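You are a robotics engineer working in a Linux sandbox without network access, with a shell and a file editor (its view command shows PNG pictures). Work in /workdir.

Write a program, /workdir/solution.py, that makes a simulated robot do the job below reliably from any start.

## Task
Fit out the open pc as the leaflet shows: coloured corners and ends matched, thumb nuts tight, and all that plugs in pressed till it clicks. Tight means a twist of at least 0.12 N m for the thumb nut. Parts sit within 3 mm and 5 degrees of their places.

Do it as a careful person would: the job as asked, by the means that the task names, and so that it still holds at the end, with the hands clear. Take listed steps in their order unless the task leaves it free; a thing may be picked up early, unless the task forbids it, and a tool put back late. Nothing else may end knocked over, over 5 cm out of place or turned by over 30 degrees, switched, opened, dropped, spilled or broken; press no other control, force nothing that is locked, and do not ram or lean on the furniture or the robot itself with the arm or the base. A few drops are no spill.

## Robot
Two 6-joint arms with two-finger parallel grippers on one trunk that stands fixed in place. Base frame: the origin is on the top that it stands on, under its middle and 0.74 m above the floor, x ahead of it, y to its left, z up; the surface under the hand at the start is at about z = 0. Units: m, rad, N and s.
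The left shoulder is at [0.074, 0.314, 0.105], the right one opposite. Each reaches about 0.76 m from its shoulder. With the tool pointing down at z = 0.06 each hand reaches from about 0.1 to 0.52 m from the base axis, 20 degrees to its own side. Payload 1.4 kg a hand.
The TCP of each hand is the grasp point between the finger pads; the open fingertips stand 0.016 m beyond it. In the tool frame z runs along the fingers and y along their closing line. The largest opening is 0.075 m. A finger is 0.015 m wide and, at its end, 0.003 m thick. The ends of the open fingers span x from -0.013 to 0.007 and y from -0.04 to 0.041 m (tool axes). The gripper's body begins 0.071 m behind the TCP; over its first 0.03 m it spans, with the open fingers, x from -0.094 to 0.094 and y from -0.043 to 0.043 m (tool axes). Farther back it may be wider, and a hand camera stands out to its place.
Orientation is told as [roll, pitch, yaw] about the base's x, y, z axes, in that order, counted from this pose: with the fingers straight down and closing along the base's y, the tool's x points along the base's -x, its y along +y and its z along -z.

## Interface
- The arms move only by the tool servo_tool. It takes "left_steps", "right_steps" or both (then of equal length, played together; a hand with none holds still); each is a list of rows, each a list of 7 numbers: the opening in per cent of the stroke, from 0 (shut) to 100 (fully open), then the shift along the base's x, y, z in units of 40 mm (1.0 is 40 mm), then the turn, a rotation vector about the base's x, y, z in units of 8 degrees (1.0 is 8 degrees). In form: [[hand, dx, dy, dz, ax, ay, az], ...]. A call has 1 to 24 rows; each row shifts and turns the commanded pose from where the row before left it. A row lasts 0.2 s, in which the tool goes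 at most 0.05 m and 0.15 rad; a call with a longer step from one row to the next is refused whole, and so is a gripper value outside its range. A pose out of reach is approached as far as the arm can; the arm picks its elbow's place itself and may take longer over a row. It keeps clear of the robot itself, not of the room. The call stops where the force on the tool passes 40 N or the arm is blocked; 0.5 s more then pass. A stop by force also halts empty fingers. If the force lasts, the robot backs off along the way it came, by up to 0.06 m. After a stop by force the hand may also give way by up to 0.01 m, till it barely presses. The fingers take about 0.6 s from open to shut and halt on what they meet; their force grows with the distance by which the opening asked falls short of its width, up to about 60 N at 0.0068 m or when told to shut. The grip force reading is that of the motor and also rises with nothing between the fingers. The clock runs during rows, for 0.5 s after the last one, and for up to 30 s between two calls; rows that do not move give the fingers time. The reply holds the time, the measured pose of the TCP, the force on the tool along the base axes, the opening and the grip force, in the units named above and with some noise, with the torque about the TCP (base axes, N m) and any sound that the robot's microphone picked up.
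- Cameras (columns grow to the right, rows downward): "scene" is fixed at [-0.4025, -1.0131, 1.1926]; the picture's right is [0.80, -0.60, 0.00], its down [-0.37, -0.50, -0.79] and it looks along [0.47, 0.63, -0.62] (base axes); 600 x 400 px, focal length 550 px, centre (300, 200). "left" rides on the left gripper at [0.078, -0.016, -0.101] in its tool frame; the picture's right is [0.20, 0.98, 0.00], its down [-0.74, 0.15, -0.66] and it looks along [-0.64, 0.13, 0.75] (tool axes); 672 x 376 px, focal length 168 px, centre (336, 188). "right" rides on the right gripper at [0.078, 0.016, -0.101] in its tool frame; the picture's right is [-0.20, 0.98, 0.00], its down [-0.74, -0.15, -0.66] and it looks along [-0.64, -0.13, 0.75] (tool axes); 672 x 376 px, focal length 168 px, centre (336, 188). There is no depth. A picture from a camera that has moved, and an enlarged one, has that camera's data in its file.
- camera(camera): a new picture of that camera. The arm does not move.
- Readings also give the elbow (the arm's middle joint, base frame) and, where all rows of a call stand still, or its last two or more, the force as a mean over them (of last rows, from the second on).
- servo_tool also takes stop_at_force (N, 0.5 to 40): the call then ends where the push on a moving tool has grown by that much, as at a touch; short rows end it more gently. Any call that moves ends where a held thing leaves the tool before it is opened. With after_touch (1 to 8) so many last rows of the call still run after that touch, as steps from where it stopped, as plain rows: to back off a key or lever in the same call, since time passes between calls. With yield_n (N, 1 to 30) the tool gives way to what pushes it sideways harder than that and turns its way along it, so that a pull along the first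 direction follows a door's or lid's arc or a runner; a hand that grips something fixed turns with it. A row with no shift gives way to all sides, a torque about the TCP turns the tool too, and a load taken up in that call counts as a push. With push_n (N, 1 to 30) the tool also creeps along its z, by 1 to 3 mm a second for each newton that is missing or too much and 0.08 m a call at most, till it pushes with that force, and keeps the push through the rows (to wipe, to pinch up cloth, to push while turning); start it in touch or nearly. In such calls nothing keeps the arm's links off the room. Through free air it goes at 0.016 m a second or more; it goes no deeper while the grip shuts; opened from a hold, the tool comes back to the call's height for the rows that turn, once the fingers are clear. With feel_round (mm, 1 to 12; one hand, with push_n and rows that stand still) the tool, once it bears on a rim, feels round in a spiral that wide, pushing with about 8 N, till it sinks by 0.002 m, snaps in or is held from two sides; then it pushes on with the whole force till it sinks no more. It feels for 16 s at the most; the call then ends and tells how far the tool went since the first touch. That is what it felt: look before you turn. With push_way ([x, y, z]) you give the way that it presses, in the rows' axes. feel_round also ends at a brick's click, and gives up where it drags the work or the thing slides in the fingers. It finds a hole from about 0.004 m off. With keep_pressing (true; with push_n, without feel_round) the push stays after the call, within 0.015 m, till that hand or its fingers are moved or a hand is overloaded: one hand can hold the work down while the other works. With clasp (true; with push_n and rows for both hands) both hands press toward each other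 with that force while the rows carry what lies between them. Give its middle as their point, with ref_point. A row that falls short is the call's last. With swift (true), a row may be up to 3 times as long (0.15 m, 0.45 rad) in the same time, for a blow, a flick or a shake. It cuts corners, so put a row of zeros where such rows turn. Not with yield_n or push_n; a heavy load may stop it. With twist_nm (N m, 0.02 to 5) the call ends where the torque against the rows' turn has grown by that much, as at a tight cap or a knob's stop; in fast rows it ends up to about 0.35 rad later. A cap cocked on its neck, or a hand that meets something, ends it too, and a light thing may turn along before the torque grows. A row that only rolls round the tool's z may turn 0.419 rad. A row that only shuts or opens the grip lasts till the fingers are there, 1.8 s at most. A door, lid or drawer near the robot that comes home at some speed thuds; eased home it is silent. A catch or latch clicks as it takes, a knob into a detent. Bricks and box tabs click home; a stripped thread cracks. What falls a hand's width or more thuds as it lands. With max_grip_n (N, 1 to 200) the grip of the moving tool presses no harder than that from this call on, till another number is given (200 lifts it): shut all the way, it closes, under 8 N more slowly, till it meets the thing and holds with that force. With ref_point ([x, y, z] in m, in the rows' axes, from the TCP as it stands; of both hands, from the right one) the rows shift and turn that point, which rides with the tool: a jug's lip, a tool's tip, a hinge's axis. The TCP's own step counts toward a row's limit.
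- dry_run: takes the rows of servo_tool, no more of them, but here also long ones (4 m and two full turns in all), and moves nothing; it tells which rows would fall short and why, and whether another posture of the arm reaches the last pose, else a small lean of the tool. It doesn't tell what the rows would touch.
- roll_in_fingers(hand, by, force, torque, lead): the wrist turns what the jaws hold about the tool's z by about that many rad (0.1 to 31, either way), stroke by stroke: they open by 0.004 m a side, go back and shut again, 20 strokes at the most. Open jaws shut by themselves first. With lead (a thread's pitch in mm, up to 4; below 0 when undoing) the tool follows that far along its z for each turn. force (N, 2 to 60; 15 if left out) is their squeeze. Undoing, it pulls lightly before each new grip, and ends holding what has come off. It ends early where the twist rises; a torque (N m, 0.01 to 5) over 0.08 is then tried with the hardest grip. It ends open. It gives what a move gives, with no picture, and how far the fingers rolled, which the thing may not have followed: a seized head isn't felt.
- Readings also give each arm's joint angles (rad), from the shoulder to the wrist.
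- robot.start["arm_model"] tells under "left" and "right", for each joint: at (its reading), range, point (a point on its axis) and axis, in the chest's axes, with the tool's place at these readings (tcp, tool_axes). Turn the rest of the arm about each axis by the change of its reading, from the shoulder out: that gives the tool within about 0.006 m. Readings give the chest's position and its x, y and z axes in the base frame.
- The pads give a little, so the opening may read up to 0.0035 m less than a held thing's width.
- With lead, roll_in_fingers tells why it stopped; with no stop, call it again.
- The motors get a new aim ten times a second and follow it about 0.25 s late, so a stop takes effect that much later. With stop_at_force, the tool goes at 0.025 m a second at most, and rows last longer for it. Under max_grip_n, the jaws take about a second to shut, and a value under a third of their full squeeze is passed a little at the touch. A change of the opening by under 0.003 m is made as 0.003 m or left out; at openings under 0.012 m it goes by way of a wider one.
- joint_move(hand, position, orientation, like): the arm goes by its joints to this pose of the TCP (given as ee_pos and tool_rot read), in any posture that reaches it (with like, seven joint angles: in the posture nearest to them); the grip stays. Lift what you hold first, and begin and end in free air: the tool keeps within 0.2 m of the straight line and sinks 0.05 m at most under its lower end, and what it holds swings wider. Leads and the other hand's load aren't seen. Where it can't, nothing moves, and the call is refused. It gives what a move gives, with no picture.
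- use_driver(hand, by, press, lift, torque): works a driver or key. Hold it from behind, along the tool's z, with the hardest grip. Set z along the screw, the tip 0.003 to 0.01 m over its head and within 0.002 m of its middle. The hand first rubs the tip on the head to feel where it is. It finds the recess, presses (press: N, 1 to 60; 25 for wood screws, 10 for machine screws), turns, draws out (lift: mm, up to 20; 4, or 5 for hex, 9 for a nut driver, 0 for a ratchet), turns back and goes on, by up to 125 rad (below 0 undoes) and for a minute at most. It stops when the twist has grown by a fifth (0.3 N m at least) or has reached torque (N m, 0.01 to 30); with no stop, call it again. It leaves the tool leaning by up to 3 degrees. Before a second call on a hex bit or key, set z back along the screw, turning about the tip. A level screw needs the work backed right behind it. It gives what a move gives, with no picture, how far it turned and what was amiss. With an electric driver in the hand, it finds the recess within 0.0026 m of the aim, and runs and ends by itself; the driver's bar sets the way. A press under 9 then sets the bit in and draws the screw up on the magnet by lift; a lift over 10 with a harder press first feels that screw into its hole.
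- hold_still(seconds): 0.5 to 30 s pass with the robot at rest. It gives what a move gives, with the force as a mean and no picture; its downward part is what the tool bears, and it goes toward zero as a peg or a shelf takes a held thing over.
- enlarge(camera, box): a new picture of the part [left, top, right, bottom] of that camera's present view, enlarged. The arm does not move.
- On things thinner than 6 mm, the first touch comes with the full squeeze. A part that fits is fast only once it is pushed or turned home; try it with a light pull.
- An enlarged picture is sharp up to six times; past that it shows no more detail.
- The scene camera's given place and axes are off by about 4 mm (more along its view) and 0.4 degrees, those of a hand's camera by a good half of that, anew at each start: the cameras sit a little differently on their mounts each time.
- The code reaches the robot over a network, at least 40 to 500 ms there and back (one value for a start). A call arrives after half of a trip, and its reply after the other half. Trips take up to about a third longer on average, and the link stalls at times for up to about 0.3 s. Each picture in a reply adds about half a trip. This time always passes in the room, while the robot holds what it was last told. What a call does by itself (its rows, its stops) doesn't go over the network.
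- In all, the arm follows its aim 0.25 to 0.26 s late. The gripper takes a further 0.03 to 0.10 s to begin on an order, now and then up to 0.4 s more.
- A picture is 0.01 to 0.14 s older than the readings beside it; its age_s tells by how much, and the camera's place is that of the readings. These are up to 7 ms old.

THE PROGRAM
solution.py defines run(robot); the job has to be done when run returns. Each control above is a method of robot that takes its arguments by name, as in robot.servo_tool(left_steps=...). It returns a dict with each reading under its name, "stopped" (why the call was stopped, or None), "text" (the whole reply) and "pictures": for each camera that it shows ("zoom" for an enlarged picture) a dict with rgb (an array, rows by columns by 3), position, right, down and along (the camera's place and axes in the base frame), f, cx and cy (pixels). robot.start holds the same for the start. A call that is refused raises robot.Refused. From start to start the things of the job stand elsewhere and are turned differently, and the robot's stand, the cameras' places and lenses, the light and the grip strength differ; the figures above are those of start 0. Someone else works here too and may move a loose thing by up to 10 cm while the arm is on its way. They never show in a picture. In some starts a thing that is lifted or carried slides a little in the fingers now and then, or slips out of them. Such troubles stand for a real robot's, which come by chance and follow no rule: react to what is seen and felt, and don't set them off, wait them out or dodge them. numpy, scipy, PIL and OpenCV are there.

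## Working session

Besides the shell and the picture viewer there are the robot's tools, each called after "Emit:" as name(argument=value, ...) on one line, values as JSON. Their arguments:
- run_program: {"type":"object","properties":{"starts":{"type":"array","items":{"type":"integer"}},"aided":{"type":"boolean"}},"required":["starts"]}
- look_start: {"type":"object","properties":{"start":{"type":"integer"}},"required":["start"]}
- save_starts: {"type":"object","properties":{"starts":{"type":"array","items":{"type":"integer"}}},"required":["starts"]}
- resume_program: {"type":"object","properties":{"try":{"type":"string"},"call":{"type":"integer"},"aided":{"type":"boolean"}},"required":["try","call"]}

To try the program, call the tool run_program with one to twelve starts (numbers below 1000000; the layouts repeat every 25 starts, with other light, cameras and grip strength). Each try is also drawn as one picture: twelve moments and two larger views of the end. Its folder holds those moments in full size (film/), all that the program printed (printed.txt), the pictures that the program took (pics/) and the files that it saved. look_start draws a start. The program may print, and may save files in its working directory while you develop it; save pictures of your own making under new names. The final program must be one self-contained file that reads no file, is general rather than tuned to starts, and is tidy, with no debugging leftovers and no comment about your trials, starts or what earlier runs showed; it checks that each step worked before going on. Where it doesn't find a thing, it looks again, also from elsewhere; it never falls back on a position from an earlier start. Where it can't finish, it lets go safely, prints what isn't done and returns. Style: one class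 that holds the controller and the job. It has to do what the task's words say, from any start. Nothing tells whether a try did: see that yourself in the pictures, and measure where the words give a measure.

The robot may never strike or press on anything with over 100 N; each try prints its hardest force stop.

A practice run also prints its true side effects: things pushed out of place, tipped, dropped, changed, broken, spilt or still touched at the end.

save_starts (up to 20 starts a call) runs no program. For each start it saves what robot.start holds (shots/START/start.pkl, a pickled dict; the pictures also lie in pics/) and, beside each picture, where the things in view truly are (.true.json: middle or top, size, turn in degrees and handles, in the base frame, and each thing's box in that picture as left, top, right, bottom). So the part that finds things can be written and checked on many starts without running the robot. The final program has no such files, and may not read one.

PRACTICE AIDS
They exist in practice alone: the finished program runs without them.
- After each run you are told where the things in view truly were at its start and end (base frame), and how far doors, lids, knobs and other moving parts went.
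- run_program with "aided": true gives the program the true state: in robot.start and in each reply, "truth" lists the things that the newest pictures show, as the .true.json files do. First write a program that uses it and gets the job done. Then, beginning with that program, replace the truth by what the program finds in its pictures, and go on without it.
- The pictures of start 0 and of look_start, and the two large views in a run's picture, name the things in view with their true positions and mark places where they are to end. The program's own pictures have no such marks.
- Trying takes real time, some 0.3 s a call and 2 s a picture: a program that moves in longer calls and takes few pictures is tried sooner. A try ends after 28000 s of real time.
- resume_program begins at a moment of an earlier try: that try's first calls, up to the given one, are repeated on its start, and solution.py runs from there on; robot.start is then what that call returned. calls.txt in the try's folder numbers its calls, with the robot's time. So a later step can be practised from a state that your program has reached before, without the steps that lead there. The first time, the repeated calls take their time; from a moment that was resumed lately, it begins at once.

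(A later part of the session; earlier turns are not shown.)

```bash
cd /workdir; sed -n '/^def make_kind/,$p;/^def kind/,$p' src/c_models.py | head -5; grep -n "def " src/c_models.py; sed -n '/^def part_kinds/,/^def holder_kinds/p' src/c_models.py | cut -c1-190
```

```text
def kind(name, shape, marks, seats=(), sites=(), entry=0, symmetry=1, doubles=(), heights=(0, 8), rests=(0,),
         stands=False, base=None, force=6, clicks=False, proud=0):
    """A kind of thing.

    marks are the paints by which it is spotted, doubles the quarter turns after which it looks much
8:def span(middle, half):
12:def pc_shape():
43:def rack_shape():
53:def mat_shape():
62:def leaflet_shape():
69:def processor_shape():
74:def large_sink_shape():
84:def nut_shape():
88:def cooler_fan_shape():
96:def case_fan_shape():
101:def small_sink_shape():
108:def memory_shape():
113:def graphics_shape():
120:def network_shape():
126:def drive_shape():
132:def supply_shape():
139:def site(x, y, z, axis, width, depth, cost=0):
146:def kind(name, shape, marks, seats=(), sites=(), entry=0, symmetry=1, doubles=(), heights=(0, 8), rests=(0,),
162:def tumbled(kind):
169:def part_kinds():
220:def holder_kinds():
225:def homes_of(holder, part):
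def part_kinds():
    """The parts in the leaflet's order."""
    return [
        kind("processor", processor_shape(), ["yellow"], [(*SOCKET, 19)],
             [site(0, 0, 0.8, axis, 37.6, depth) for axis in (X, Y) for depth in (2.5, 4.5)]
             + [site(x, y, 2.4, Z, 4.7, 4, 2) for x, y in ((11, 0), (-11, 0), (0, 11), (0, -11))],
             entry=3, doubles=(1, 2, 3), heights=(20,), stands=True),
        kind("large heat sink", large_sink_shape(), ["metal"], [(*SOCKET, 24)],
             [site(0, 0, 18, axis, 56, 7) for axis in (X, Y)] + [site(0, 0, 1.3, axis, 34, 0.5, 6) for axis in (X, Y)]
             + [site(x, y, 4.2, Z, 3, 5, 4) for x, y in ((38, 0), (0, 38))]
             + [site(0, 16, 20, X, 56, 7, 1), site(16, 0, 20, Y, 56, 7, 1)],
             entry=14, symmetry=2, doubles=(1,), heights=(0,), stands=True),
        kind("thumb nut", nut_shape(), ["yellow"], [(*stud, 29.8) for stud in STUDS],
             [site(0, 0, 32, Y, 16.6, 4.5), site(0, 0, 8, Y, 10.8, 3.5), site(0, 0, 14, Y, 10.8, 3.5)],
             entry=10.5, symmetry=8, doubles=(2,), heights=(0, 0, 8), rests=(83.6,), force=2, proud=4.2),
        kind("red cooler fan", cooler_fan_shape(), ["red"], [(*SOCKET, 51.6)],
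             [site(0, 0, 8, Y, 56, 4), site(-19, 0, 8, Y, 56, 4, 1), site(19, 0, 8, Y, 56, 4, 1), site(21, 21, 7.5, Z, 15, 6, 2)],
             entry=7, symmetry=4, stands=True, base="large heat sink", force=FIRM, clicks=True),
        kind("small heat sink", small_sink_shape(), ["blue"], [(-78.2, -33.9, 13)],
             [site(0, 0, 13, axis, 30, 5) for axis in (X, Y)] + [site(x, 0, 15, Y, 30, 4, 1) for x in (-9, 9)]
             + [site(0, y, 15, X, 30, 4, 1) for y in (-9, 9)] + [site(0, 0, 10, Z, 20, 4, 2)],
             entry=5.2, symmetry=2, doubles=(1,), stands=True, force=FIRM, clicks=True),
        kind("case fan", case_fan_shape(), ["black"], [(50.1, 122.8, 12)],
             [site(0, 0, 44, X, 56, 8)] + [site(x, 0, 47, Y, 15, 9) for x in (0, 20)] + [site(20, 0, 14, Y, 15, 6)]
             + [site(0, 0, z, X, 56, 4, 0.5) for z in (10, 28, 46)] + [site(x, 0, 28, Z, 56, 4, 0.5) for x in (0, 18)],
             entry=16, symmetry=2, heights=(8,), force=12),
        kind("memory module", memory_shape(), ["red"], [(22.05, y, 13.5) for y in (-20.5, -46.4)],
             [site(x, 0, 26, Y, 6.6, 8) for x in (0, -20, 20, -48, 48)]
             + [site(x, 0, 17.75, Z, 35.5, 3, 1) for x in (0, -30, 30, -55, 55)],
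             entry=6.5, doubles=(2,), heights=(11,), force=FIRM, clicks=True),
        kind("network card", network_shape(), ["green"], [(-75.35, 94.8, 13.5)],
             [site(-4.15, y, 39, X, 9.9, 8) for y in (0, -16)] + [site(-4.15, -12, 20, X, 9.9, 6, 1)]
             + [site(-2, 0, 26.25, Z, 52.5, 5), site(-2, 26, 29.55, Z, 45.9, 5), site(-2, -23, 29.55, Z, 45.9, 5)]
             + [site(-9, 40.9, 42, Y, 1.2, 4, 6)],
             entry=6.5, doubles=(1, 2, 3), heights=(0, 10), rests=(0, -90, -90), force=FIRM, clicks=True),
        kind("graphics card", graphics_shape(), ["black", "purple", "yellow"], [(-23.2, 68.7, 13.5)],
             [site(-6.25, y, 46, X, 14.1, 9) for y in (0, -22, 22, -48)] + [site(-6.25, y, 20, X, 14.1, 7, 1) for y in (-40, 30)]
             + [site(-3, y, 30.25, Z, 60.5, 6) for y in (0, -32, 32)]
             + [site(-3, y, 33.55, Z, 53.9, 5) for y in (-54, 54)] + [site(-8, 67.1, z, Y, 1.2, 4, 6) for z in (20, 36, 52)],
             entry=6.5, doubles=(2,), heights=(0, 10), rests=(0, -90, -90), force=FIRM, clicks=True),
        kind("disk drive", drive_shape(), ["yellow"], [(-51.35, y, 6.2) for y in (-82.7, -118.7)],
             [site(x, 0, 58, Y, 9.4, 10) for x in (0, -16, 16, -32, 32)] + [site(x, 0, 24, Y, 9.4, 10) for x in (-30, 0, 30)]
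             + [site(x, 0, 66, Y, 9.4, 6, 1) for x in (-42, 42)] + [site(x, 0, 39.45, Z, 69.3, 3.5, 3) for x in (-12, -36)],
             entry=22, doubles=(2,), heights=(8,), force=FIRM, clicks=True),
        kind("power supply", supply_shape(), ["slate", "black"], [(57.3, -100.65, 6)],
             [site(x, 0, 42, Y, 50, 9) for x in (0, -16, 16)] + [site(x, 0, 46, Y, 50, 8, 1) for x in (-32, 32)]
             + [site(x, 0, 12, Y, 50, 8, 1) for x in (0, -25, 25)] + [site(x, 12, 27.5, Z, 55, 8, 1) for x in (0, -25, 25)],
             entry=14, symmetry=2, heights=(0,), stands=True, force=12),
    ]


def holder_kinds():
```

```bash
cd /workdir; grep -h RESULT runs/042_*/log.txt runs/043_*/log.txt | cut -c1-260; ls -d runs/042_* runs/043_* | tr '\n' ' '
```

```text
RESULT 0.0:45 1.0:92/1 2.0:139/1 2.1:118 2.2:124 2.3:137/1 3.0:82 4.0:78 5.0:55 6.0:178/6 6.1:132 7.0:105 8.0:124/1 9.0:101 9.1:107 10.0:152/2 calls 1890 time 4270 cpu 140
RESULT 0.0:45 1.0:53 2.0:126 2.1:155 2.2:131 2.3:141 3.0:54 4.0:71/1 5.0:59 6.0:83 6.1:247 7.0:96 8.0:61 9.0:53 9.1:64 10.0:59 calls 1622 time 3414 cpu 114
RESULT 0.0:42 1.0:53 2.0:109 2.1:121 2.2:259/2 2.3:209/2 3.0:43 4.0:61 5.0:58 6.0:53 6.1:82 7.0:101 8.0:108 9.0:86 9.1:89/1 10.0:76/1 calls 1677 time 3622 cpu 126
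RESULT 0.0:68 1.0:58 2.0:161/2 2.1:CAP 2.2:101 2.3:CAP 3.0:88 4.0:86 5.0:84 6.0:55 6.1:54 7.0:142 8.0:203/2 9.0:53 9.1:112 10.0:98 calls 2354 time 4926 cpu 257
RESULT 0.0:54 1.0:53 2.0:111 2.1:140 2.2:360/2 2.3:118 3.0:106 4.0:49 5.0:57 6.0:181/5 6.1:120/2 7.0:101 8.0:FAIL 9.0:108 9.1:112 10.0:55 calls 2112 time 4591 cpu 182
RESULT 0.0:47 1.0:54 2.0:343/2 2.1:CAP 2.2:104 2.3:CAP 3.0:97 4.0:38 5.0:49 6.0:50 6.1:88 7.0:82 8.0:CAP calls 2386 time 5304 cpu 325
RESULT 0.0:117 1.0:60 2.0:241/2 2.1:319/3 2.2:CAP 2.3:CAP 3.0:127 4.0:49 5.0:51 6.0:52 6.1:50 7.0:112 8.0:75 9.0:57 9.1:61 10.0:58 calls 2405 time 4654 cpu 281
RESULT 0.0:49 1.0:65 2.0:128 2.1:130 2.2:120 2.3:141 3.0:95/2 4.0:78 5.0:53 6.0:70 6.1:42 7.0:95 8.0:103 9.0:53 9.1:55 10.0:75/1 calls 1475 time 3570 cpu 117
RESULT 0.0:46 1.0:57 2.0:109 2.1:113 2.2:123 2.3:127 3.0:79 4.0:77 5.0:50 6.0:111/1 6.1:112 7.0:159/1 8.0:76 9.0:50 9.1:59 10.0:155/2 calls 1627 time 3580 cpu 127
RESULT 0.0:40 1.0:55 2.0:95 2.1:CAP 2.2:135 2.3:CAP 3.0:49 4.0:38 5.0:53 6.0:CAP 6.1:141 7.0:96 8.0:106 9.0:145/4 9.1:CAP calls 2446 time 4623 cpu 262
RESULT 0.0:48 1.0:53 2.0:119 2.1:150 2.2:201/1 2.3:154 3.0:CAP 4.0:CAP 5.0:62 6.0:97 6.1:103 7.0:361/1 8.0:CAP calls 2443 time 4818 cpu 207
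RESULT 0.0:53 1.0:54 2.0:131 2.1:130 2.2:146 2.3:192 3.0:92 4.0:121 5.0:59 6.0:58 6.1:63 7.0:120/1 8.0:45 9.0:56 9.1:59 10.0:58 calls 1564 time 3578 cpu 127
RESULT 0.0:45 1.0:49 2.0:111 2.1:92 2.2:287 2.3:169 3.0:130 4.0:77/1 5.0:54 6.0:115 6.1:CAP 7.0:125 8.0:46 9.0:54 9.1:59 10.0:60 calls 2037 time 4808 cpu 144
RESULT 0.0:48 1.0:69/1 2.0:166 2.1:160 2.2:159/1 2.3:148 3.0:87/1 4.0:47 5.0:60 6.0:CAP 6.1:86 7.0:85 8.0:63 9.0:106/1 9.1:126 10.0:59 calls 2035 time 4354 cpu 166
RESULT 0.0:49 1.0:78/1 2.0:106 2.1:124 2.2:129 2.3:134 3.0:46 4.0:98 5.0:56 6.0:74 6.1:52 7.0:116 8.0:120 9.0:FAIL 9.1:FAIL 10.0:FAIL calls 1690 time 3267 cpu 142
RESULT 0.0:40 1.0:64 2.0:140 2.1:124 2.2:135 2.3:183 3.0:59 4.0:95 5.0:56 6.0:CAP 6.1:53 7.0:110 8.0:48 9.0:59 9.1:176 10.0:163/2 calls 2078 time 5032 cpu 148
RESULT 0.0:47 1.0:55 2.0:140 2.1:CAP 2.2:139 2.3:133 3.0:59 4.0:85 5.0:48 6.0:56 6.1:56 7.0:103 8.0:142 9.0:53 9.1:55 10.0:54 calls 1787 time 4208 cpu 121
RESULT 0.0:141/1 1.0:59 2.0:133 2.1:135 2.2:128 2.3:130 3.0:78/1 4.0:55 5.0:61 6.0:54 6.1:148 7.0:96 8.0:52 9.0:61 9.1:61 10.0:96 calls 1616 time 3404 cpu 134
RESULT 0.0:50 1.0:57 2.0:111 2.1:137 2.2:165/1 2.3:115 3.0:77 4.0:68 5.0:60 6.0:75 6.1:CAP 7.0:95 8.0:120 9.0:51 9.1:FAIL 10.0:CAP calls 2430 time 5084 cpu 357
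RESULT 0.0:56 1.0:58 2.0:143 2.1:138 2.2:124 2.3:195/2 3.0:80 4.0:84 5.0:63 6.0:49 6.1:48 7.0:134/1 8.0:138/1 9.0:49 9.1:55 10.0:58 calls 1596 time 3514 cpu 129
RESULT 0.0:54 1.0:59 2.0:117 2.1:121 2.2:168 2.3:170 3.0:85 4.0:53 5.0:66 6.0:51 6.1:47 7.0:76 8.0:138 9.0:51 9.1:65 10.0:61 calls 1507 time 3330 cpu 119
RESULT 0.0:53 1.0:62 2.0:120 2.1:142 2.2:113 2.3:201/1 3.0:51 4.0:79 5.0:58 6.0:259/4 6.1:94 7.0:115 8.0:114 9.0:104 9.1:105 10.0:59 calls 1852 time 4417 cpu 159
RESULT 0.0:51 1.0:57 2.0:140/1 2.1:126 2.2:120 2.3:CAP 3.0:85 4.0:44 5.0:57 6.0:47 6.1:51 7.0:113 8.0:104 9.0:64 9.1:64 10.0:62 calls 1750 time 4143 cpu 141
RESULT 0.0:46 1.0:50 2.0:124 2.1:126 2.2:150 2.3:147 3.0:51 4.0:83 5.0:55 6.0:96 6.1:96 7.0:101 8.0:110 9.0:103 9.1:103 10.0:115 calls 1681 time 3781 cpu 133
runs/042_start20 runs/042_start21 runs/042_start22 runs/042_start23 runs/042_start24 runs/042_start27 runs/042_start30 runs/042_start32 runs/042_start35 runs/042_start36 runs/042_start43 runs/042_start44 runs/043_start25 runs/043_start26 runs/043_start28 runs/043_start29 runs/043_start31 runs/043_start33 runs/043_start34 runs/043_start37 runs/043_start38 runs/043_start39 runs/043_start40 runs/043_start41 
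```

```bash
cd /workdir; cat dev/sec.sh; sh dev/sec.sh 043_start25 6.1 | grep -v "   press\|anchored" | head -70 | cut -c1-170
```

```text
#!/bin/sh
awk -v a="== $2" '/^==/{p=index($0,a)==1} p' /workdir/runs/$1/log.txt
== 6.1 memory module
[1245] plan memory module holds [24, 0] ends [1.2 5.1] cost 7.0 left insert
[1252] inspect memory module found 0.52 merit 0.34 [-0.2 -0.  -0.7  2.5 -0.5  1.3] at [199.6 430.7  12.3] rivals 0.58 0.83
[1261] load memory module views 1 found 0.55 width 6.2 [-0.  -0.2  0.2 -0.2 -0.3  0.2]
[1261] plan memory module holds [1] ends [1.2 5.1] cost 6.1 left insert
[1268]    register left found 0.64 [0.4 0.  0. ] [ 1.1 -0.6 -1.1]
[1269]    register right found 0.50 [-0.1  0.3  0. ] [-0.1  0.2 -0.1]
[1269] load memory module views 2 found 0.48 width 6.2 [ 0.1  0.4  0.   0.1 -0.1 -0.7]
[1274]    register left found 0.66 [0.4 0.1 0. ] [ 1.  -0.2 -1.5]
[1275]    register right found 0.49 [-0.1  0.3  0. ] [-0.2  0.2 -0.2]
[1275] load memory module views 2 found 0.46 width 6.2 [-1.7 -0.   0.3 -0.2  0.  -0.1]
[1294] touch [-0.1 -0.  -0.  -0.1 -0.2  3.9] F [ 5.1 -1.4 10.2] 
[1295]    register left found 0.63 [0.4 0.1 0. ] [0.8 0.4 0.3]
[1296]    register right found 0.45 [-0.1  0.3 -0. ] [0.  0.8 0. ]
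[1296] load memory module views 2 found 0.53 width 6.2 [-0.7  0.   0.1  0.   0.1 -0. ]
[1296]   seen [ 0.6  0.  -0.2 -0.3  0.9  5.7] height 5.7 peck [0. 0.]
[1318] touch [-0.2  0.   0.  -0.3  0.5  5.9] F [0.9 0.9 6.7] 
[1319]    register left found 0.65 [ 0.5  0.1 -0. ] [ 0.9  0.9 -0.1]
[1320]    register right found 0.46 [-0.1  0.3  0. ] [-0.4  1.  -0.2]
[1320] load memory module views 2 found 0.52 width 6.2 [-0.1  0.   0.2  0.1  0.  -0. ]
[1320]   seen [-0.   0.1 -0.2 -0.2  1.3  5.5] height 5.6 peck [0. 0.]
[1345] touch [-0.4 -0.2 -0.1 -0.2 -1.7  0.6] F [-1.4 -0.3  2.5] 
[1346]    register left found 0.63 [ 0.2  0.  -0. ] [ 0.6 -1.7  0.1]
[1347]    register right found 0.41 [-0.1  0.3  0.1] [-0.6  1.1 -0.2]
[1347] load memory module views 2 found 0.43 width 6.2 [ 0.1  0.1 -0.2 -0.  -0.1  0.1]
[1347]   seen [-0.9 -0.1  0.1 -0.6 -4.6  0.9] height 1.1 peck [0. 0.]
[1366] touch [-0.4 -0.2  0.  -0.3 -0.5  4. ] F [ 3.1 -0.5 11.2] 
[1367]    register left found 0.64 [ 0.3  0.1 -0. ] [ 0.8 -0.3  1.2]
[1368]    register right found 0.46 [-0.1  0.3  0.1] [-0.5  1.3 -0.1]
[1368] load memory module views 2 found 0.49 width 6.2 [-0.1  0.1  0.1  0.   0.1 -0. ]
[1368]   seen [-0.2 -0.  -0.1 -0.1  1.2  5.1] height 5.2 peck [0. 0.]
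[1375] STOPPED stopped in row 6 (left hand): the arm was blocked; the commanded pose is now the measured one
[1376] pressed 38 F [-1.2  1.9  0.1] silent
[1380]    register left found 0.64 [ 0.6  0.1 -0.2] [ 0.1 -1.6 -2.2]
[1381]    register right found 0.45 [-0.1  0.2  0.1] [-0.4  1.3 -0.1]
[1381] load memory module views 2 found 0.48 width 6.2 [-0.1  2.  -0.4  0.1  0.  -0.3]
[1400] touch [-0.4 -0.3 -0.  -0.2 -0.   4.9] F [-0.6  1.2 -2.6] 
[1401]    register left found 0.66 [ 0.5  0.1 -0.2] [ 0.4 -0.6 -1.5]
[1402]    register right found 0.47 [-0.1  0.2  0. ] [-0.5  1.2  0.1]
[1402] load memory module views 2 found 0.51 width 6.2 [-0.1 -0.1  0.3  0.  -0.   0. ]
[1402]   seen [-0.3 -0.5 -0.2  0.1  1.2  5.4] height 5.9 peck [0. 0.]
[1415] touch [ 0.  -0.  -0.2 -0.6  0.6  4.9] F [ 3.1 -1.1  4.7] 
[1416]    register left found 0.64 [ 0.5  0.1 -0.1] [ 0.5  0.3 -0.4]
[1417]    register right found 0.48 [-0.1  0.2  0. ] [-0.6  1.3  0. ]
[1417] load memory module views 2 found 0.49 width 6.2 [ 0.  -0.1  0.  -0.   0.   0. ]
[1417]   seen [ 0.  -0.1 -0.2 -0.4  1.5  5.9] height 6.0 peck [0. 0.]
[1432] touch [-0.  -0.2 -0.   0.  -1.3  6.9] F [ 5.5 -2.2  5.1] 
[1433]    register left found 0.65 [0.5 0.1 0. ] [ 0.7 -0.  -0.6]
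[1434]    register right found 0.43 [-0.1  0.2  0. ] [-0.5  1.3  0.1]
[1434] load memory module views 2 found 0.48 width 6.2 [ 0.4  0.  -0.2 -0.  -0.1  0. ]
[1434]   seen [-0.5 -0.2  0.3  0.3 -2.   6.7] height 6.9 peck [0. 0.]
[1445] touch [ 0.1 -0.1 -0.2 -0.1  0.6  6.6] F [ 4.4 -2.3  4.3] 
[1446]    register left found 0.65 [ 0.5  0.1 -0. ] [ 0.8  0.4 -0.7]
[1447]    register right found 0.48 [-0.1  0.2  0. ] [-0.3  1.   0.1]
[1447] load memory module views 2 found 0.46 width 6.2 [-0.2  0.1  0.1  0.   0.  -0.1]
[1447]   seen [ 0.3 -0.1 -0.3 -0.1  1.2  6.6] height 6.8 peck [0. 0.]
[1455] STOPPED stopped in row 5 (left hand): the arm was blocked; the commanded pose is now the measured one
[1456] pressed 41 F [ 6.9 -2.4  2.2] silent
[1460]    register left found 0.65 [ 0.5  0.1 -0.2] [ 0.8 -1.  -1.9]
[1461]    register right found 0.48 [-0.1  0.3 -0. ] [-0.2  1.  -0.1]
[1461] load memory module views 2 found 0.48 width 6.2 [-0.1  1.5 -0.1  0.2  0.  -0.2]
[1480] touch [-0.5 -0.  -0.1  1.   0.1  4.6] F [ 2.8 -1.2 -1.4] 
[1481]    register left found 0.65 [ 0.6  0.2 -0.3] [-0.6  0.1 -1.4]
[1482]    register right found 0.47 [-0.1  0.3 -0.4] [-1.4  0.1 -0.1]
[1482] load memory module views 2 found 0.48 width 6.2 [-0.1 -0.1  0.  -0.1  0.   0.1]
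[1482]   seen [-0.3  0.  -0.2 -0.1  1.3  4.9] height 4.9 peck [1.3 0. ]
[1501] touch [-0.   0.2 -0.1  0.6  0.3  3.1] F [2.  1.1 8.1] 
[1502]    register left found 0.63 [ 0.5  0.1 -0.2] [ 0.1  1.  -0. ]
[1503]    register right found 0.48 [-0.   0.3 -0.4] [-1.1  0.5 -0.1]
[1503] load memory module views 2 found 0.47 width 6.2 [-0.1  0.1  0.1 -0.   0.  -0.1]
```

```bash
cd /workdir; sh dev/sec.sh 043_start29 6.0 | grep -v "   press\|anchored" | head -64 | cut -c1-170
```

```text
== 6.0 memory module
[1014] plan memory module holds [24, 0] ends [1.1 8.9] cost 1.5 left insert
[1014] plan memory module holds [24, 0] ends [1.1 8.9] cost 1.6 left insert
[1020] inspect memory module found 0.57 merit 0.36 [-0.4 -0.1 -0.3  0.6 -1.  -0.6] at [309.2 423.4  10.4] rivals 0.37 0.79
[1029] load memory module views 1 found 0.51 width 6.1 [ 0.1  0.5 -0.2 -0.9 -0.5 -0.2]
[1029] plan memory module holds [1] ends [1.1 8.9] cost 1.1 left insert
[1034]    register left found 0.59 [0.5 0.1 0. ] [ 0.6 -1.  -0.3]
[1035]    register right found 0.46 [-0.2  0.2  0. ] [-0.2  0.3 -0.4]
[1035] load memory module views 2 found 0.42 width 6.1 [-2.8 -0.6  0.2 -0.1  1.  -0.4]
[1039]    register left found 0.60 [0.5 0.1 0. ] [ 0.7 -0.6 -0.1]
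[1040]    register right found 0.49 [-0.2  0.2  0.1] [-0.2  0.5 -0.4]
[1040] load memory module views 2 found 0.48 width 6.1 [ 0.  -0.3  0.4  0.3 -0.5 -0.1]
[1048] touch [ 0.4 -0.1  0.   0.4  1.5  5.6] F [0.5 1.1 4.3] 
[1049]    register left found 0.59 [0.6 0.1 0.1] [1.  0.4 0.3]
[1050]    register right found 0.50 [-0.2  0.1  0.1] [-0.3  0.8 -0.3]
[1050] load memory module views 2 found 0.49 width 6.1 [-0.1  0.1  0.1  0.  -0.1 -0.1]
[1050]   seen [ 0.6  0.1 -0.   0.7  2.4  6.2] height 6.4 peck [0. 0.]
[1064] touch [-0.2 -0.1 -0.1 -0.1 -1.   7. ] F [ 0.  -0.7  3.3] 
[1065]    register left found 0.59 [0.5 0.1 0.1] [1.  0.1 0.3]
[1066]    register right found 0.48 [-0.2  0.2  0.1] [-0.3  0.5 -0.3]
[1066] load memory module views 2 found 0.49 width 6.1 [ 0.3  0.  -0.1  0.  -0.1  0. ]
[1066]   seen [-0.6 -0.1 -0.1 -0.1 -1.5  7. ] height 7.2 peck [0. 0.]
[1075] touch [-0.1 -0.2 -0.   0.6 -0.7  7. ] F [ 3.9 -0.9  5.2] 
[1076]    register left found 0.59 [0.4 0.1 0.1] [ 0.9 -0.5  0.3]
[1077]    register right found 0.48 [-0.2  0.1  0.1] [-0.7  0.8 -0.4]
[1077] load memory module views 2 found 0.48 width 6.1 [-0.  -0.  -0.   0.   0.  -0.1]
[1077]   seen [-0.  -0.3  0.   0.5 -1.2  7.1] height 7.4 peck [0. 0.]
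[1086] pressed 44 F [ 1.7 -3.5 36.4] silent
[1090]    register left found 0.58 [ 0.4  0.1 -0. ] [ 0.8 -1.7 -0.5]
[1091]    register right found 0.51 [-0.2  0.1  0.1] [-0.5  1.2 -0.6]
[1091] load memory module views 2 found 0.49 width 6.1 [-0.   0.9  0.1 -0.1 -0.1 -0.3]
[1111] touch [-0.1  0.   0.1 -0.1  0.4  4.2] F [-1.   0.5 -1.7] 
[1112]    register left found 0.57 [ 0.6  0.2 -0. ] [ 0.3 -0.1 -0.4]
[1113]    register right found 0.50 [-0.2  0.2  0.1] [-0.9  0.7 -0.6]
[1113] load memory module views 2 found 0.46 width 6.1 [-0.1  0.2  0.1  0.   0.   0. ]
[1113]   seen [ 0.3  0.3  0.  -0.8  2.2  4.3] height 4.7 peck [0. 0.]
[1135] touch [ 0.2 -0.2 -0.2 -0.4  2.   6.5] F [2.1 0.4 3.1] 
[1136]    register left found 0.59 [0.5 0.1 0. ] [0.9 0.  0.3]
[1137]    register right found 0.49 [-0.2  0.2  0.1] [-1.1  0.9 -0.2]
[1137] load memory module views 2 found 0.44 width 6.1 [-0.  -0.  -0.1  0.   0.  -0. ]
[1137]   seen [ 0.1 -0.3 -0.   0.2  2.   7.2] height 7.6 peck [0. 0.]
[1154] touch [-0.4 -0.1  0.   0.4 -1.7  6.4] F [-2.5  1.6  6.4] 
[1155]    register left found 0.59 [0.4 0.1 0.1] [1.4 0.3 0.9]
[1156]    register right found 0.47 [-0.2  0.2  0.1] [-1.   1.  -0.2]
[1156] load memory module views 2 found 0.47 width 6.1 [ 0.3 -0.  -0.1 -0.  -0.1 -0. ]
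[1156]   seen [-0.7 -0.2  0.1  1.  -1.6  6.9] height 7.2 peck [0. 0.]
[1173] touch [ 0.  -0.2  0.   0.1 -0.2  7.1] F [0.7 0.2 8.9] 
[1174]    register left found 0.58 [ 0.4  0.1 -0. ] [ 0.6 -1.   0.8]
[1175]    register right found 0.47 [-0.2  0.2  0.1] [-1.1  0.9 -0.1]
[1175] load memory module views 2 found 0.50 width 6.1 [ 0.  0.  0.  0. -0.  0.]
[1175]   seen [-0.  -0.2 -0.1 -0.7 -1.6  7.1] height 7.3 peck [0. 0.]
[1194] touch [-0.1 -0.2  0.   1.4  0.4  6. ] F [-1.   0.8  9.8] 
[1195]    register left found 0.59 [0.4 0.1 0.1] [1.3 0.5 1.2]
[1196]    register right found 0.50 [-0.2  0.1  0.1] [-1.   1.  -0.3]
[1196] load memory module views 2 found 0.49 width 6.1 [-0.4 -0.   0.2 -0.   0.1 -0.1]
[1196]   seen [ 0.4 -0.2 -0.   2.1  2.1  6.4] height 6.6 peck [1.3 0. ]
[1214] touch [-0.2 -0.4 -0.   0.8 -1.6  7.2] F [ 1.3 -0.9 10.4] 
[1215]    register left found 0.60 [0.5 0.  0.1] [1.1 0.2 0.9]
[1216]    register right found 0.47 [-0.2  0.2  0.1] [-1.1  0.9 -0.1]
[1216] load memory module views 2 found 0.46 width 6.1 [ 0.4  0.3 -0.2  0.  -0.1  0. ]
[1216]   seen [-0.6 -0.2  0.1  0.5 -2.1  7. ] height 7.2 peck [1.3 0. ]
[1236] touch [-0.3 -0.   0.   1.3  0.7  5.8] F [-0.6  2.5  9.8] 
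[1237]    register left found 0.58 [0.5 0.1 0.1] [1.2 1.4 1. ]
[1238]    register right found 0.51 [-0.2  0.2  0.1] [-0.7  1.  -0.2]
```

```bash
cd /workdir; cat > /tmp/s1.py <<'E'
import glob,re,collections
T=collections.defaultdict(list); S=collections.defaultdict(list)
for f in sorted(glob.glob('/workdir/runs/04[23]_*/log.txt')):
    cur=None
    for l in open(f):
        if l.startswith('== '): cur=l.split()[1].split('.')[0]; T[cur].append(0)
        m=re.match(r'\[\d+\] touch \[(.*?)\]',l)
        if m: T[cur][-1]+=1; last=float(m.group(1).split()[-1])
        m=re.match(r'\[\d+\] stirred \[(.*?)\]',l)
        if m: S[cur].append('%.0f>%.0f'%(last,float(m.group(1).split()[-1])))
for k in T: print(k,''.join(str(min(x,9)) for x in T[k]),' '.join(S[k][:30]))
E
python3 /tmp/s1.py; sh dev/sec.sh 043_start40 2.3 | grep -v "   press\|anchored\|register" | head -40 | cut -c1-170
```

```text
0 111211211111111111111111 
1 111111111111111111111111 11>-3
2 111111111121121011212110420011111111111011111111119122221111211419111111121121111111111111192211 10>-1 10>-5 8>-3 8>8 9>3 8>2 9>3
3 211122311191111111211111 
4 111111111191112311111111 
5 111211111111111111111111 16>-1
6 132812111113112111941111497121911115291111111111 
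7 121111212191111111121111 
8 111100113101112121211111 
9 11112212111111111011112200131111121111111111 12>-3 17>1 17>16 18>5 18>1 15>6 12>9 16>0
10 111211111110212011111 12>11 11>7 12>12 15>1
== 2.3 thumb nut
[611] plan thumb nut holds [0, 0] ends [0.5 0.5] cost inf
[611] plan thumb nut holds [0, 7] ends [0.5 0.5] cost 9.7 right hand_over
[617] inspect thumb nut found 0.52 merit 0.41 [ 4.4 -0.6  0.1  1.7  3.   2.4] at [ 486.8 -410.3    4. ] rivals 0.15
[630] load thumb nut views 1 found 0.57 width 9.4 [ 0.  -0.5  0.1  2.4 -0.1  0.5]
[630] plan thumb nut holds [1] ends [0.5 0.5] cost 5.5 right hand_over
[638] load thumb nut views 2 found 0.51 width 9.4 [ 0.2 -0.8  0.4 -0.8 -0.1  1.2]
[641] offer found 0.70 [ 0.3 -0.2 -0.4  0.3 -0.9  1.7]
[644] offer found 0.72 [ 0.  -0.2  0.1  1.1 -0.5  0.7]
[652] load thumb nut views 1 found 0.25 width 15.1 [ 0.2  1.3  0.1 -0.8 -0.2  2. ]
[652] plan thumb nut holds [1] ends [0.5 0.5] cost 0.5 left insert
[659] load thumb nut views 2 found 0.32 width 15.1 [-4.9 -8.9 -1.8  2.2 -0.8 -1.8]
[663] load thumb nut views 2 found 0.19 width 15.1 [ 0.4 -2.5  0.2 -0.2 -0.4 -0.5]
[686] touch [-0.3  0.5 -0.  -1.2 -1.1 -0.8] F [-1.1  1.3  7.5] 
[688] load thumb nut views 2 found 0.27 width 15.1 [ 0.7 -1.6  0.4  1.3 -0.9 -1.9]
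[688]   seen [-1.2 -0.8 -0.  -2.6 -3.4  3.7] height 3.8 peck [0. 0.]
[702] touch [ 0.3  0.2 -0.2 -0.1  1.4 14.2] F [-1.  -2.1  7.3] 
[704] load thumb nut views 2 found 0.23 width 15.1 [ 0.1 -0.9  0.1 -0.   0.1  0.3]
[704]   seen [ 0.3 -0.9 -0.3  1.8  1.9 13.6] height 13.7 peck [0. 0.]
[721] touch [ 0.3  0.3  0.2 -0.6  0.7 13.5] F [ 0.8 -1.9  8.7] 
[723] load thumb nut views 2 found 0.33 width 15.1 [ 0.  -0.   0.   0.2  0.  -0.3]
[723]   seen [ 0.3  0.4  0.3 -1.6  0.5 14.2] height 14.3 peck [0. 0.]
[738] touch [ 0.4  0.1  0.  -0.1  1.1 14.4] F [-2.5 -3.3  7.8] 
[740] load thumb nut views 2 found 0.34 width 15.1 [ 0.2  0.3  0.2 -0.3  0.2  0.4]
[740]   seen [ 0.1  0.2 -0.   0.6  1.1 14. ] height 14.0 peck [0. 0.]
[744] load thumb nut views 2 found 0.31 width 15.1 [ 0.  -0.5  0.   0.1 -0.1 -0.1]
[760] touch [ 0.2 -0.  -0.1 -0.6  0.4 12.2] F [-0.5 -2.6  7.2] 
[762] load thumb nut views 2 found 0.33 width 15.1 [-0.   0.4 -0.  -0.   0.   0.1]
[762]   seen [ 0.4  0.6 -0.4 -1.5  0.1 14.1] height 14.2 peck [0. 0.]
[778] touch [ 0.2  0.3 -0.  -1.1  1.  14.2] F [-1.4  0.4  7.5] 
[780] load thumb nut views 2 found 0.32 width 15.1 [ 0.1 -0.1  0.1 -0.   0.  -0. ]
[780]   seen [ 0.2  0.2  0.  -1.1  1.2 13.7] height 13.8 peck [0. 0.]
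[794] touch [ 0.2  0.5 -0.1 -0.5  0.8 14.5] F [-1.9 -0.3  5.4] 
[796] load thumb nut views 2 found 0.32 width 15.1 [ 0.   0.2  0.  -0.1  0.   0.1]
[796]   seen [ 0.1  0.5 -0.3  1.3  0.7 14. ] height 14.1 peck [0. 0.]
[812] touch [ 0.2 -0.  -0.1 -0.8  0.5 13.7] F [-1.7  0.9  6.2] 
[814] load thumb nut views 2 found 0.32 width 15.1 [ 0.2 -0.7  0.1  0.1 -0.1 -0.3]
[814]   seen [ 0.1 -0.6  0.1 -1.7  0.2 13.9] height 13.9 peck [0. 0.]
[829] touch [ 0.2  0.2 -0.3  1.   0.7 13.6] F [-1.2 -1.9  6.5] 
[831] load thumb nut views 2 found 0.29 width 15.1 [-0.   0.4 -0.  -0.2  0.1  0.4]
```

```bash
cd /workdir; cat > /tmp/s2.py <<'E'
import glob,re,collections
S=collections.defaultdict(list)
for f in sorted(glob.glob('/workdir/runs/04[23]_*/log.txt')):
    cur=None; seen=None
    for l in open(f):
        if l.startswith('== '): cur=l.split()[1].split('.')[0]
        if re.match(r'\[\d+\] touch',l):
            if seen: S[cur].append(seen+'-')
            seen=None
        m=re.match(r'\[\d+\]   seen \[(.*?)\] height (\S+)',l)
        if m: v=[float(x) for x in m.group(1).split()]; seen='%.0f,%.0f,h%.1f'%(v[3],v[4],float(m.group(2)))
        m=re.match(r'\[\d+\] pressed (\d+) .* (\w+)$',l)
        if m and seen: S[cur].append(seen+('C' if m.group(2)=='click' else 's')); seen=None
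for k in '0 1 3 4 5 7 8 10'.split(): print(k,' '.join(S[k][:34]).replace('-0,','0,'))
E
python3 /tmp/s2.py
```

```text
0 0,0,h0.3s 0,-1,h0.3s 1,0,h0.6s 3,-1,h3.5- 1,0,h0.0s -1,-1,h0.3s 0,0,h0.9s 2,0,h3.5- -1,0,h0.6s 0,0,h0.2s 0,0,h0.3s 0,0,h0.3s 0,0,h0.5s 1,0,h0.7s 0,0,h1.1s 0,0,h-0.2s 0,0,h0.7s 0,0,h1.0s 0,-1,h0.0s 1,0,h0.5s 0,0,h0.1s 0,0,h0.7s 0,0,h0.4s 0,0,h0.1s 0,1,h0.9s 0,0,h0.7s
1 0,0,h-0.3s 0,0,h-0.3s 1,0,h-0.7s 0,0,h-0.4s 0,0,h-0.6s 0,-1,h0.0s 0,1,h-0.1s 1,-1,h-3.3s 0,0,h-0.2s 0,0,h-0.8s 0,0,h-1.1s 0,0,h-0.7s 0,0,h1.6s 0,-1,h-0.3s -1,0,h0.7s -1,0,h0.6s -1,0,h-0.1s 1,1,h0.4s 1,0,h-0.1s 0,0,h0.1s 0,0,h0.6s -1,0,h0.2s 0,1,h0.3s -1,-1,h0.7s
3 -2,0,h7.1- 0,1,h0.8C 0,0,h-0.2C 1,1,h1.7C 1,-1,h4.0C -1,1,h5.8- 0,0,h1.2C -2,-1,h7.2- 1,0,h1.2C 3,0,h8.0- 0,3,h8.1- 0,0,h2.0C 0,0,h-0.9C 0,0,h1.2C 0,-1,h1.3C -1,0,h2.4s 0,-1,h2.3s 1,2,h9.3- 1,0,h0.7s -2,0,h9.0s 0,2,h9.4s 0,-2,h2.7s 3,3,h8.0- 2,2,h9.0s -2,-2,h10.2- 1,-3,h10.0- 1,-2,h3.4s -2,2,h9.2s 0,-1,h2.6C -1,0,h0.6C 0,0,h-0.1C 0,0,h0.9C 0,0,h1.8C 0,0,h1.8C
4 0,0,h1.0C 0,0,h1.5C 1,1,h1.6C 0,0,h0.9C 0,0,h1.1C 0,0,h1.2C 0,0,h1.3C 0,-1,h1.0C 0,0,h1.1C 0,0,h0.8C 0,0,h-0.0s 0,0,h-0.4s 0,0,h-0.1s 0,1,h-0.3s 0,2,h4.6- -1,-2,h3.3s -2,-8,h5.4- 1,0,h-0.3s 2,2,h4.6s -1,-1,h3.9- -2,-2,h4.5s 0,0,h-0.8s -2,2,h4.0s 0,1,h1.3C 0,0,h1.3C 0,-1,h1.3C -1,-1,h4.8- 1,0,h1.1C 2,1,h4.8- 1,0,h5.5s -1,2,h1.5C 0,0,h1.2C 0,0,h1.0C -1,1,h1.1C
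5 0,0,h-0.2s 0,0,h-0.9s 0,0,h-0.4s -3,-7,h15.4- 0,-2,h-0.8s 0,0,h-0.0s 0,0,h0.3s 0,0,h-0.3s 0,0,h-0.8s -1,0,h-0.9s 0,-1,h-0.3s 0,5,h11.4- 0,0,h-1.4s 0,0,h-0.5s 0,0,h0.4s -1,-1,h0.1s 1,0,h-0.1s -1,0,h0.5s 0,0,h1.0s 0,0,h0.1s 0,-1,h0.0s 0,-1,h1.0s 0,0,h0.3s 0,1,h-0.1s 0,0,h0.6s -1,0,h0.4s
7 -1,-1,h1.5C 0,4,h7.2- -1,1,h1.7C -1,-2,h1.8C -2,0,h1.7C -2,0,h0.9C -1,0,h0.9C 1,0,h7.9- -2,-1,h2.3C 0,1,h1.0C 1,1,h7.7- 1,0,h7.5C -1,-1,h1.2C 0,-1,h-2.0s -1,1,h-1.5s 2,0,h-3.7s -1,0,h-1.6s 0,1,h-1.4s 0,-1,h-1.9s 2,1,h-3.2s -2,-2,h-1.7s 2,-3,h-2.9s -2,2,h-2.0s -1,0,h1.8C 0,0,h1.3C -2,0,h2.0C -1,0,h0.8C -1,-1,h1.5C -1,1,h2.0C -1,0,h1.0C 1,1,h1.9C 1,-1,h4.1- -2,-1,h1.8C 1,0,h7.0-
8 -1,0,h1.1C -1,0,h1.2C -1,-1,h1.3C -1,0,h1.0C 0,0,h1.0C 0,-1,h1.1C 2,0,h7.9- 2,0,h7.5- 1,0,h7.8C -1,-1,h0.8C 0,-1,h1.8C -1,0,h1.6C -1,3,h1.5C -1,1,h4.9- -2,0,h1.1C -1,0,h1.8C 1,0,h8.4s -1,-1,h1.7C -1,0,h1.6C 1,-1,h6.9- -1,-2,h2.2C -2,-1,h1.8C -1,0,h1.9C 0,0,h0.9C -1,-1,h2.0C 0,0,h1.5C
10 0,0,h-1.3s 0,0,h-0.7s -1,0,h-0.6s 6,0,h13.9- 0,0,h1.5s -1,0,h-0.8s 0,0,h-0.6s 0,0,h-0.9s 0,0,h-1.0s 0,0,h0.1s 0,-1,h0.1s 0,0,h0.3s -7,0,h12.9- 0,0,h0.2s 0,0,h-0.0s -6,-1,h14.1- 1,0,h1.0s 0,0,h0.1s 0,0,h0.2s 0,0,h-0.2s 0,0,h-0.0s 0,0,h-0.3s
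```

```bash
cd /workdir; grep -n "FIRM =" src/*.py; sh dev/sec.sh 042_start43 4.0 | grep -v "anchored\|register" | sed -n 1,28p | cut -c1-150; sh dev/sec.sh 042_start43 7.0 | grep "press\|seen\|Trying\|shown" | sed -n 1,14p | cut -c1-150
```

```text
src/c_models.py:3:FIRM = 35.5    # N, a little under the force at which the arms stop by themselves
== 4.0 small heat sink
[1280] plan small heat sink holds [0, 1] ends [ 0.6 11.2] cost 9.6 right set_down
[1286] inspect small heat sink found 0.48 look 0.36 [-0.4 -0.1  1.5  0.7 -4.  -1.2] at [562.3  14.8  -1.2] rivals 0.37 1.01
[1296] STOPPED stopped in row 6 (right hand): the held thing left the tool; the commanded pose is now the measured one
Trying again: the small heat sink slipped out of the fingers.
[1315] look_for small heat sink 4 [566.1  14.9  20. ] up [ 0. -0. -1.] merit 0.38
[1315] plan small heat sink holds [1, 0] ends [ 0.8 11.2] cost 17.8 left hand_over
[1315] plan small heat sink holds [1, 7] ends [ 0.7 11.3] cost 12.1 right hand_over
[1315] shove small heat sink cost 12.5 left tip [566.1  14.9  20. ] tilt 21 [-98. -50.   0.]
[1320] inspect small heat sink found 0.64 look 0.31 [ 0.3 -0.7 -0.3  2.5 -1.   1.5] at [566.8  12.4  18.5] rivals 0.75 0.87 0.95 1.00 0.99
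[1334] load small heat sink views 1 found 0.51 width 29.1 [ 0.2  0.3 -0.3  0.8 -0.2  1.1]
[1334] plan small heat sink holds [1] ends [ 0.8 11.5] cost 6.5 right hand_over
[1341] load small heat sink views 2 found 0.27 width 29.1 [-0.1  1.1 -0.   0.1  0.1  0.3]
[1344] offer found 0.22 [ 0.3  0.   0.1 -0.4  6.9 -2. ]
[1348] offer found 0.23 [ 0.3  0.3 -0.3 -0.2  0.5 -0.4]
[1356] load small heat sink views 1 found 0.26 width 29.1 [-0.1 -0.3  0.2 -0.6 -0.3  0.1]
[1356] plan small heat sink holds [1] ends [ 0.7 11.4] cost 1.7 left insert
[1359] NO WITNESS 400
[1364] load small heat sink views 2 found 0.27 width 29.1 [-0.1 -0.4  0.  -0.3  0.   0.4]
[1364] plan small heat sink holds [1] ends [ 0.7 11.3] cost 1.6 left insert
[1368] NO WITNESS 400
[1369] PC MOVED [ 0.   0.   0.2  0.  -3.9  0. ]
[1369] load small heat sink views 1 found 0.12 width 29.1 [ 0.  -0.3 -0.   0.1 -0.  -0.2]
[1372] load small heat sink views 1 found 0.12 width 29.1 [ 0.  -0.2 -0.   0.2 -0.  -0.2]
[1386] touch [ 0.   0.   0.   0.4  0.  -0.7] F [-0.8  0.7  8.6] 
[1387] load small heat sink views 1 found 0.11 width 29.1 [ 0.  -0.2 -0.   0.1 -0.  -0.1]
[1387]   seen [ 0.1  0.3  0.2  0.   0.2 -0.1] height -0.0 peck [0. 0.]
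[1388]    press 8 moved [-1.  -0.1 -0.3] F [-0.2 -0.9  8.1]
[2021]   seen [ 0.  -0.2 -0.1  0.1 -0.8 -2.1] height -2.0 peck [0. 0.]
[2022]    press 8 moved [-0.8  1.8 -0.3] F [ 0.6 -0.1  8.2]
[2023]    press 16 moved [-1.4  1.8 -1.2] F [ 0.8 -1.  13.3]
[2024]    press 22 moved [-2.   2.1 -1.8] F [-0.3 -1.4 19.2]
[2025]    press 27 moved [-3.   1.7 -3.4] F [ 0.6 -0.7 22.1]
[2026]    press 31 moved [-4.5  1.1 -5.5] F [ 0.3  0.4 25. ]
[2027]    press 35 moved [-4.9  1.  -6.6] F [ 1.6 -0.2 28.6]
[2028]    press 38 moved [-5.1  1.1 -6.7] F [ 0.4 -0.8 31.2]
[2029]    press 41 moved [-5.4  1.3 -7. ] F [ 1.   0.6 33.4]
[2030]    press 44 moved [-5.7  1.2 -7.4] F [ 0.7 -0.6 37.6]
[2030] pressed 44 F [ 0.7 -0.6 37.6] silent
[2051]   seen [ 0.3 -0.1 -0.2 -0.8  1.1 -1.8] height -1.5 peck [0. 0.]
[2052]    press 8 moved [-0.  -0.5 -0.1] F [-1.   1.8  5.6]
[2053]    press 16 moved [-0.7 -0.4 -0.8] F [-1.2  2.6 14.2]
```

```bash
cd /workdir; cat > /tmp/s3.py <<'E'
import glob,re,numpy as np
for f in sorted(glob.glob('/workdir/runs/04[34]_*/log.txt')):
    out=[]
    for l in open(f):
        m=re.match(r'\[(\d+)\] load (.*) views (\d) found (\S+) width \S+ \[(.*?)\]',l)
        if m:
            v=np.array([float(x) for x in m.group(5).split()])
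            if np.linalg.norm(v[:3])>6 or np.linalg.norm(v[3:])>4: out.append('%s:%s/%s %s %.0fd %.0fmm'%(m.group(1),m.group(2)[:3],m.group(3),m.group(4),np.linalg.norm(v[:3]),np.linalg.norm(v[3:])))
    print(f[14:25],'; '.join(out[:12]))
E
python3 /tmp/s3.py; grep -n "def unhidden" -A12 src/d_vision2.py; grep -n "def home_in" -A22 src/d_vision2.py
```

```text
043_start25 749:thu/2 0.48 7d 5mm
043_start26 742:thu/2 0.54 2d 5mm; 1027:cas/2 0.53 3d 7mm; 1111:mem/2 0.43 2d 4mm; 1173:mem/2 0.49 2d 6mm; 1563:mem/2 0.55 1d 8mm; 1872:dis/2 0.48 2d 5mm
043_start28 142:pro/2 0.51 1d 4mm; 264:thu/2 0.45 8d 2mm; 905:cas/2 0.53 0d 5mm
043_start29 511:thu/2 0.35 2d 7mm; 1593:net/2 0.57 1d 5mm; 1753:dis/2 0.43 9d 17mm; 1764:dis/2 0.28 4d 9mm; 1854:dis/2 0.67 12d 10mm; 1879:dis/2 0.56 11d 2mm
043_start31 385:thu/2 0.67 21d 14mm; 398:thu/2 0.41 6d 10mm; 769:thu/2 0.61 2d 8mm; 1511:gra/2 0.56 9d 1mm
043_start33 177:pro/2 0.44 0d 5mm; 767:thu/2 0.64 2d 4mm
043_start34 1800:dis/2 0.60 11d 1mm; 1828:dis/2 0.63 9d 1mm; 1859:dis/2 0.40 10d 21mm; 1869:dis/2 0.58 23d 15mm
043_start37 280:thu/2 0.51 3d 4mm; 554:thu/2 0.45 2d 5mm; 742:thu/2 0.53 1d 4mm; 1080:mem/2 0.47 2d 4mm
043_start38 
043_start39 1054:mem/2 0.54 0d 4mm; 1125:mem/2 0.50 1d 5mm; 1300:mem/2 0.42 0d 5mm; 1400:net/2 0.34 4d 7mm; 1430:net/2 0.42 3d 9mm; 1657:dis/2 0.60 1d 5mm; 1707:dis/2 0.49 4d 6mm
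043_start40 659:thu/2 0.32 10d 3mm; 975:thu/2 0.29 7d 2mm
043_start41 235:thu/2 0.48 2d 10mm; 240:thu/2 0.49 1d 10mm; 1404:dis/2 0.71 1d 4mm
044_start25 
044_start26 89:mem/2 0.46 1d 4mm; 162:mem/2 0.37 12d 19mm; 170:mem/2 0.43 13d 14mm; 178:mem/2 0.36 8d 14mm; 187:mem/2 0.53 11d 30mm; 210:mem/2 0.37 3d 25mm
044_start29 146:dis/2 0.60 3d 6mm
044_start34 
044_start40 130:thu/2 0.42 7d 2mm; 181:thu/2 0.48 9d 1mm
82:def unhidden(view, points):
83-    """The share of these points that lie in a view and behind nothing that its sketch knows."""
84-    return read_layers(view.sketch, apply(inverse(view.pose), points))[2].mean()
85-
86-
87-def resemblance(views, shape, frames, most=4):
88-    """How well the shape at each of these poses matches the best placed sketches, from 0 to 1."""
89-    middles = apply(frames, shape.middle)
90-    corners = apply(frames, shape.middle + 0.3 * (shape.high - shape.low) * [[1, 1, 1], [1, -1, 1], [-1, 1, 1], [-1, -1, 1]])
91-    worth = np.zeros((len(views), len(frames)))
92-    for k, view in enumerate(views):
93-        local = apply(inverse(view.pose), corners)
94-        steep = unit(view.pose[:3, 3] - middles)[:, Z]
313:def home_in(views, shape, guess, spread, others, random, enough=0.45, wider=1, clearly=1.1):
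314-    """Fits a shape to the views; where its edges are not found at once, searches for a clearly better pose."""
315-    fits = [fit(views, shape, guess, spread, others, 5)]
316-    if fits[0].found >= enough:
317-        return fits[0]
318-    coarse, spread = [sketch(view, 4) for view in views], spread * wider ** 2
319-    for view, own in zip(views, coarse):
320-        cover(own, view.own + others)
321-    fits += [fit(views, shape, frame, spread / 9, others, 5) for frame in hunt(coarse, shape, guess, spread, random)]
322-    looks = resemblance(coarse, shape, np.array([seen.pose for seen in fits]))
323-    merits = np.sqrt(np.maximum(looks, 0) + 0.02) * [seen.found for seen in fits]
324-    merits[0] *= clearly
325-    return fits[merits.argmax()]
326-
327-
328-def move_view(view, shift):
329-    view.pose, view.tool = shift @ view.pose, shift @ view.tool
330-    view.own = [(view.own[0][0], view.tool)] + view.own[1:]
331-
332-
333-def register(view, shape, frame, point, others, random, least=0.2):
334-    """Moves a view's camera so that a known shape shows in it at its pose, most truly near a point; tells whether it could."""
335-    spread = resting(frame, apply(inverse(frame), point), [0.4, 0.4, 0.8], [3, 3, 2])
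```

```bash
cd /workdir; cat dev/sh.py; sed -n '/^\[150\]/,/^\[215\]/p' runs/044_start26/log.txt | head -3; awk -F'[][]' '$2>=140 && $2<=215 || /^Trying/' runs/044_start26/log.txt | grep -v "anchored" | cut -c1-160 | head -40; python3 dev/sh.py 044_start26 162 170 187
```

```text
import sys,glob,cv2,numpy as np
run=sorted(glob.glob('/workdir/runs/'+sys.argv[1]))[-1]; fs=sorted(glob.glob(run+'/v*.jpg'))
if len(sys.argv)>2:
    sel=[]
    for a in sys.argv[2:]:
        if '-' in a: lo,hi=map(int,a.split('-')); sel+=[f for f in fs if lo<=int(f.split('/v')[-1][:4])<=hi]
        elif a.isdigit(): sel+=[f for f in fs if int(f.split('/v')[-1][:4])==int(a)]
        else: sel+=[f for f in fs if a in f.split('/')[-1]]
    fs=sel
ims=[cv2.imread(f) for f in fs[:12]]; c=1 if len(ims)==1 else 2 if len(ims)<=6 else 3
while len(ims)%c: ims.append(0*ims[0])
im=np.vstack([np.hstack(ims[i:i+c]) for i in range(0,len(ims),c)])
if c==3: im=cv2.resize(im,None,fx=.75,fy=.75,interpolation=cv2.INTER_AREA)
cv2.imwrite('/tmp/b.png',im); print(len(fs))
[142] offer found 0.31 [-0.4  0.3  0.2  0.2  1.9 -0.6]
[147] closed width 0.0 for 6.6
Trying again: the memory module was missed by the fingers.
[155] plan memory module holds [1] ends [8.6 0.5] cost 10.0 right hand_over
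[162]    register left found 0.35 [ 0.2 -0.5  0.1] [ 4.7 -3.4  6.3]
[162] load memory module views 2 found 0.37 width 5.9 [ 3.5 -8.   8.3 18.3 -1.9 -4.7]
[162] plan memory module holds [1] ends [8.7 0.7] cost 10.1 right hand_over
[170]    register left found 0.32 [-0.3 -0.2  0.5] [ 3.7 -1.3 -0.7]
[170] load memory module views 2 found 0.43 width 5.9 [ -4.2  -8.4  -8.7 -11.9   6.6   4.4]
[170] plan memory module holds [1] ends [8.6 0.6] cost 10.2 right hand_over
[178]    register left found 0.22 [ 0.1 -0.2 -0.2] [ 0.3  5.4 -1.6]
[178] load memory module views 2 found 0.36 width 5.9 [ 0.6  5.4  5.3  5.3  2.4 12.4]
[178] plan memory module holds [1] ends [8.5 0.7] cost 10.2 right hand_over
[184] load memory module views 1 found 0.03 width 5.9 [-0.1 -0.1 -0.1  0.2 -0.2 -0.2]
[187]    register left found 0.22 [0.2 0.1 0.4] [5.8 9.3 9.8]
[187] load memory module views 2 found 0.53 width 5.9 [  4.7  -4.5  -8.5 -29.2   5.3   2.7]
[206] load memory module views 1 found 0.10 width 5.9 [-0.3  0.1  0.2 -0.5  0.  -0.3]
[210]    register left found 0.28 [ 0.4 -0.  -0.9] [4.8 2.4 0.4]
[210] load memory module views 2 found 0.37 width 5.9 [ -1.4  -3.1   0.5  15.4  -4.2 -19.2]
6
```

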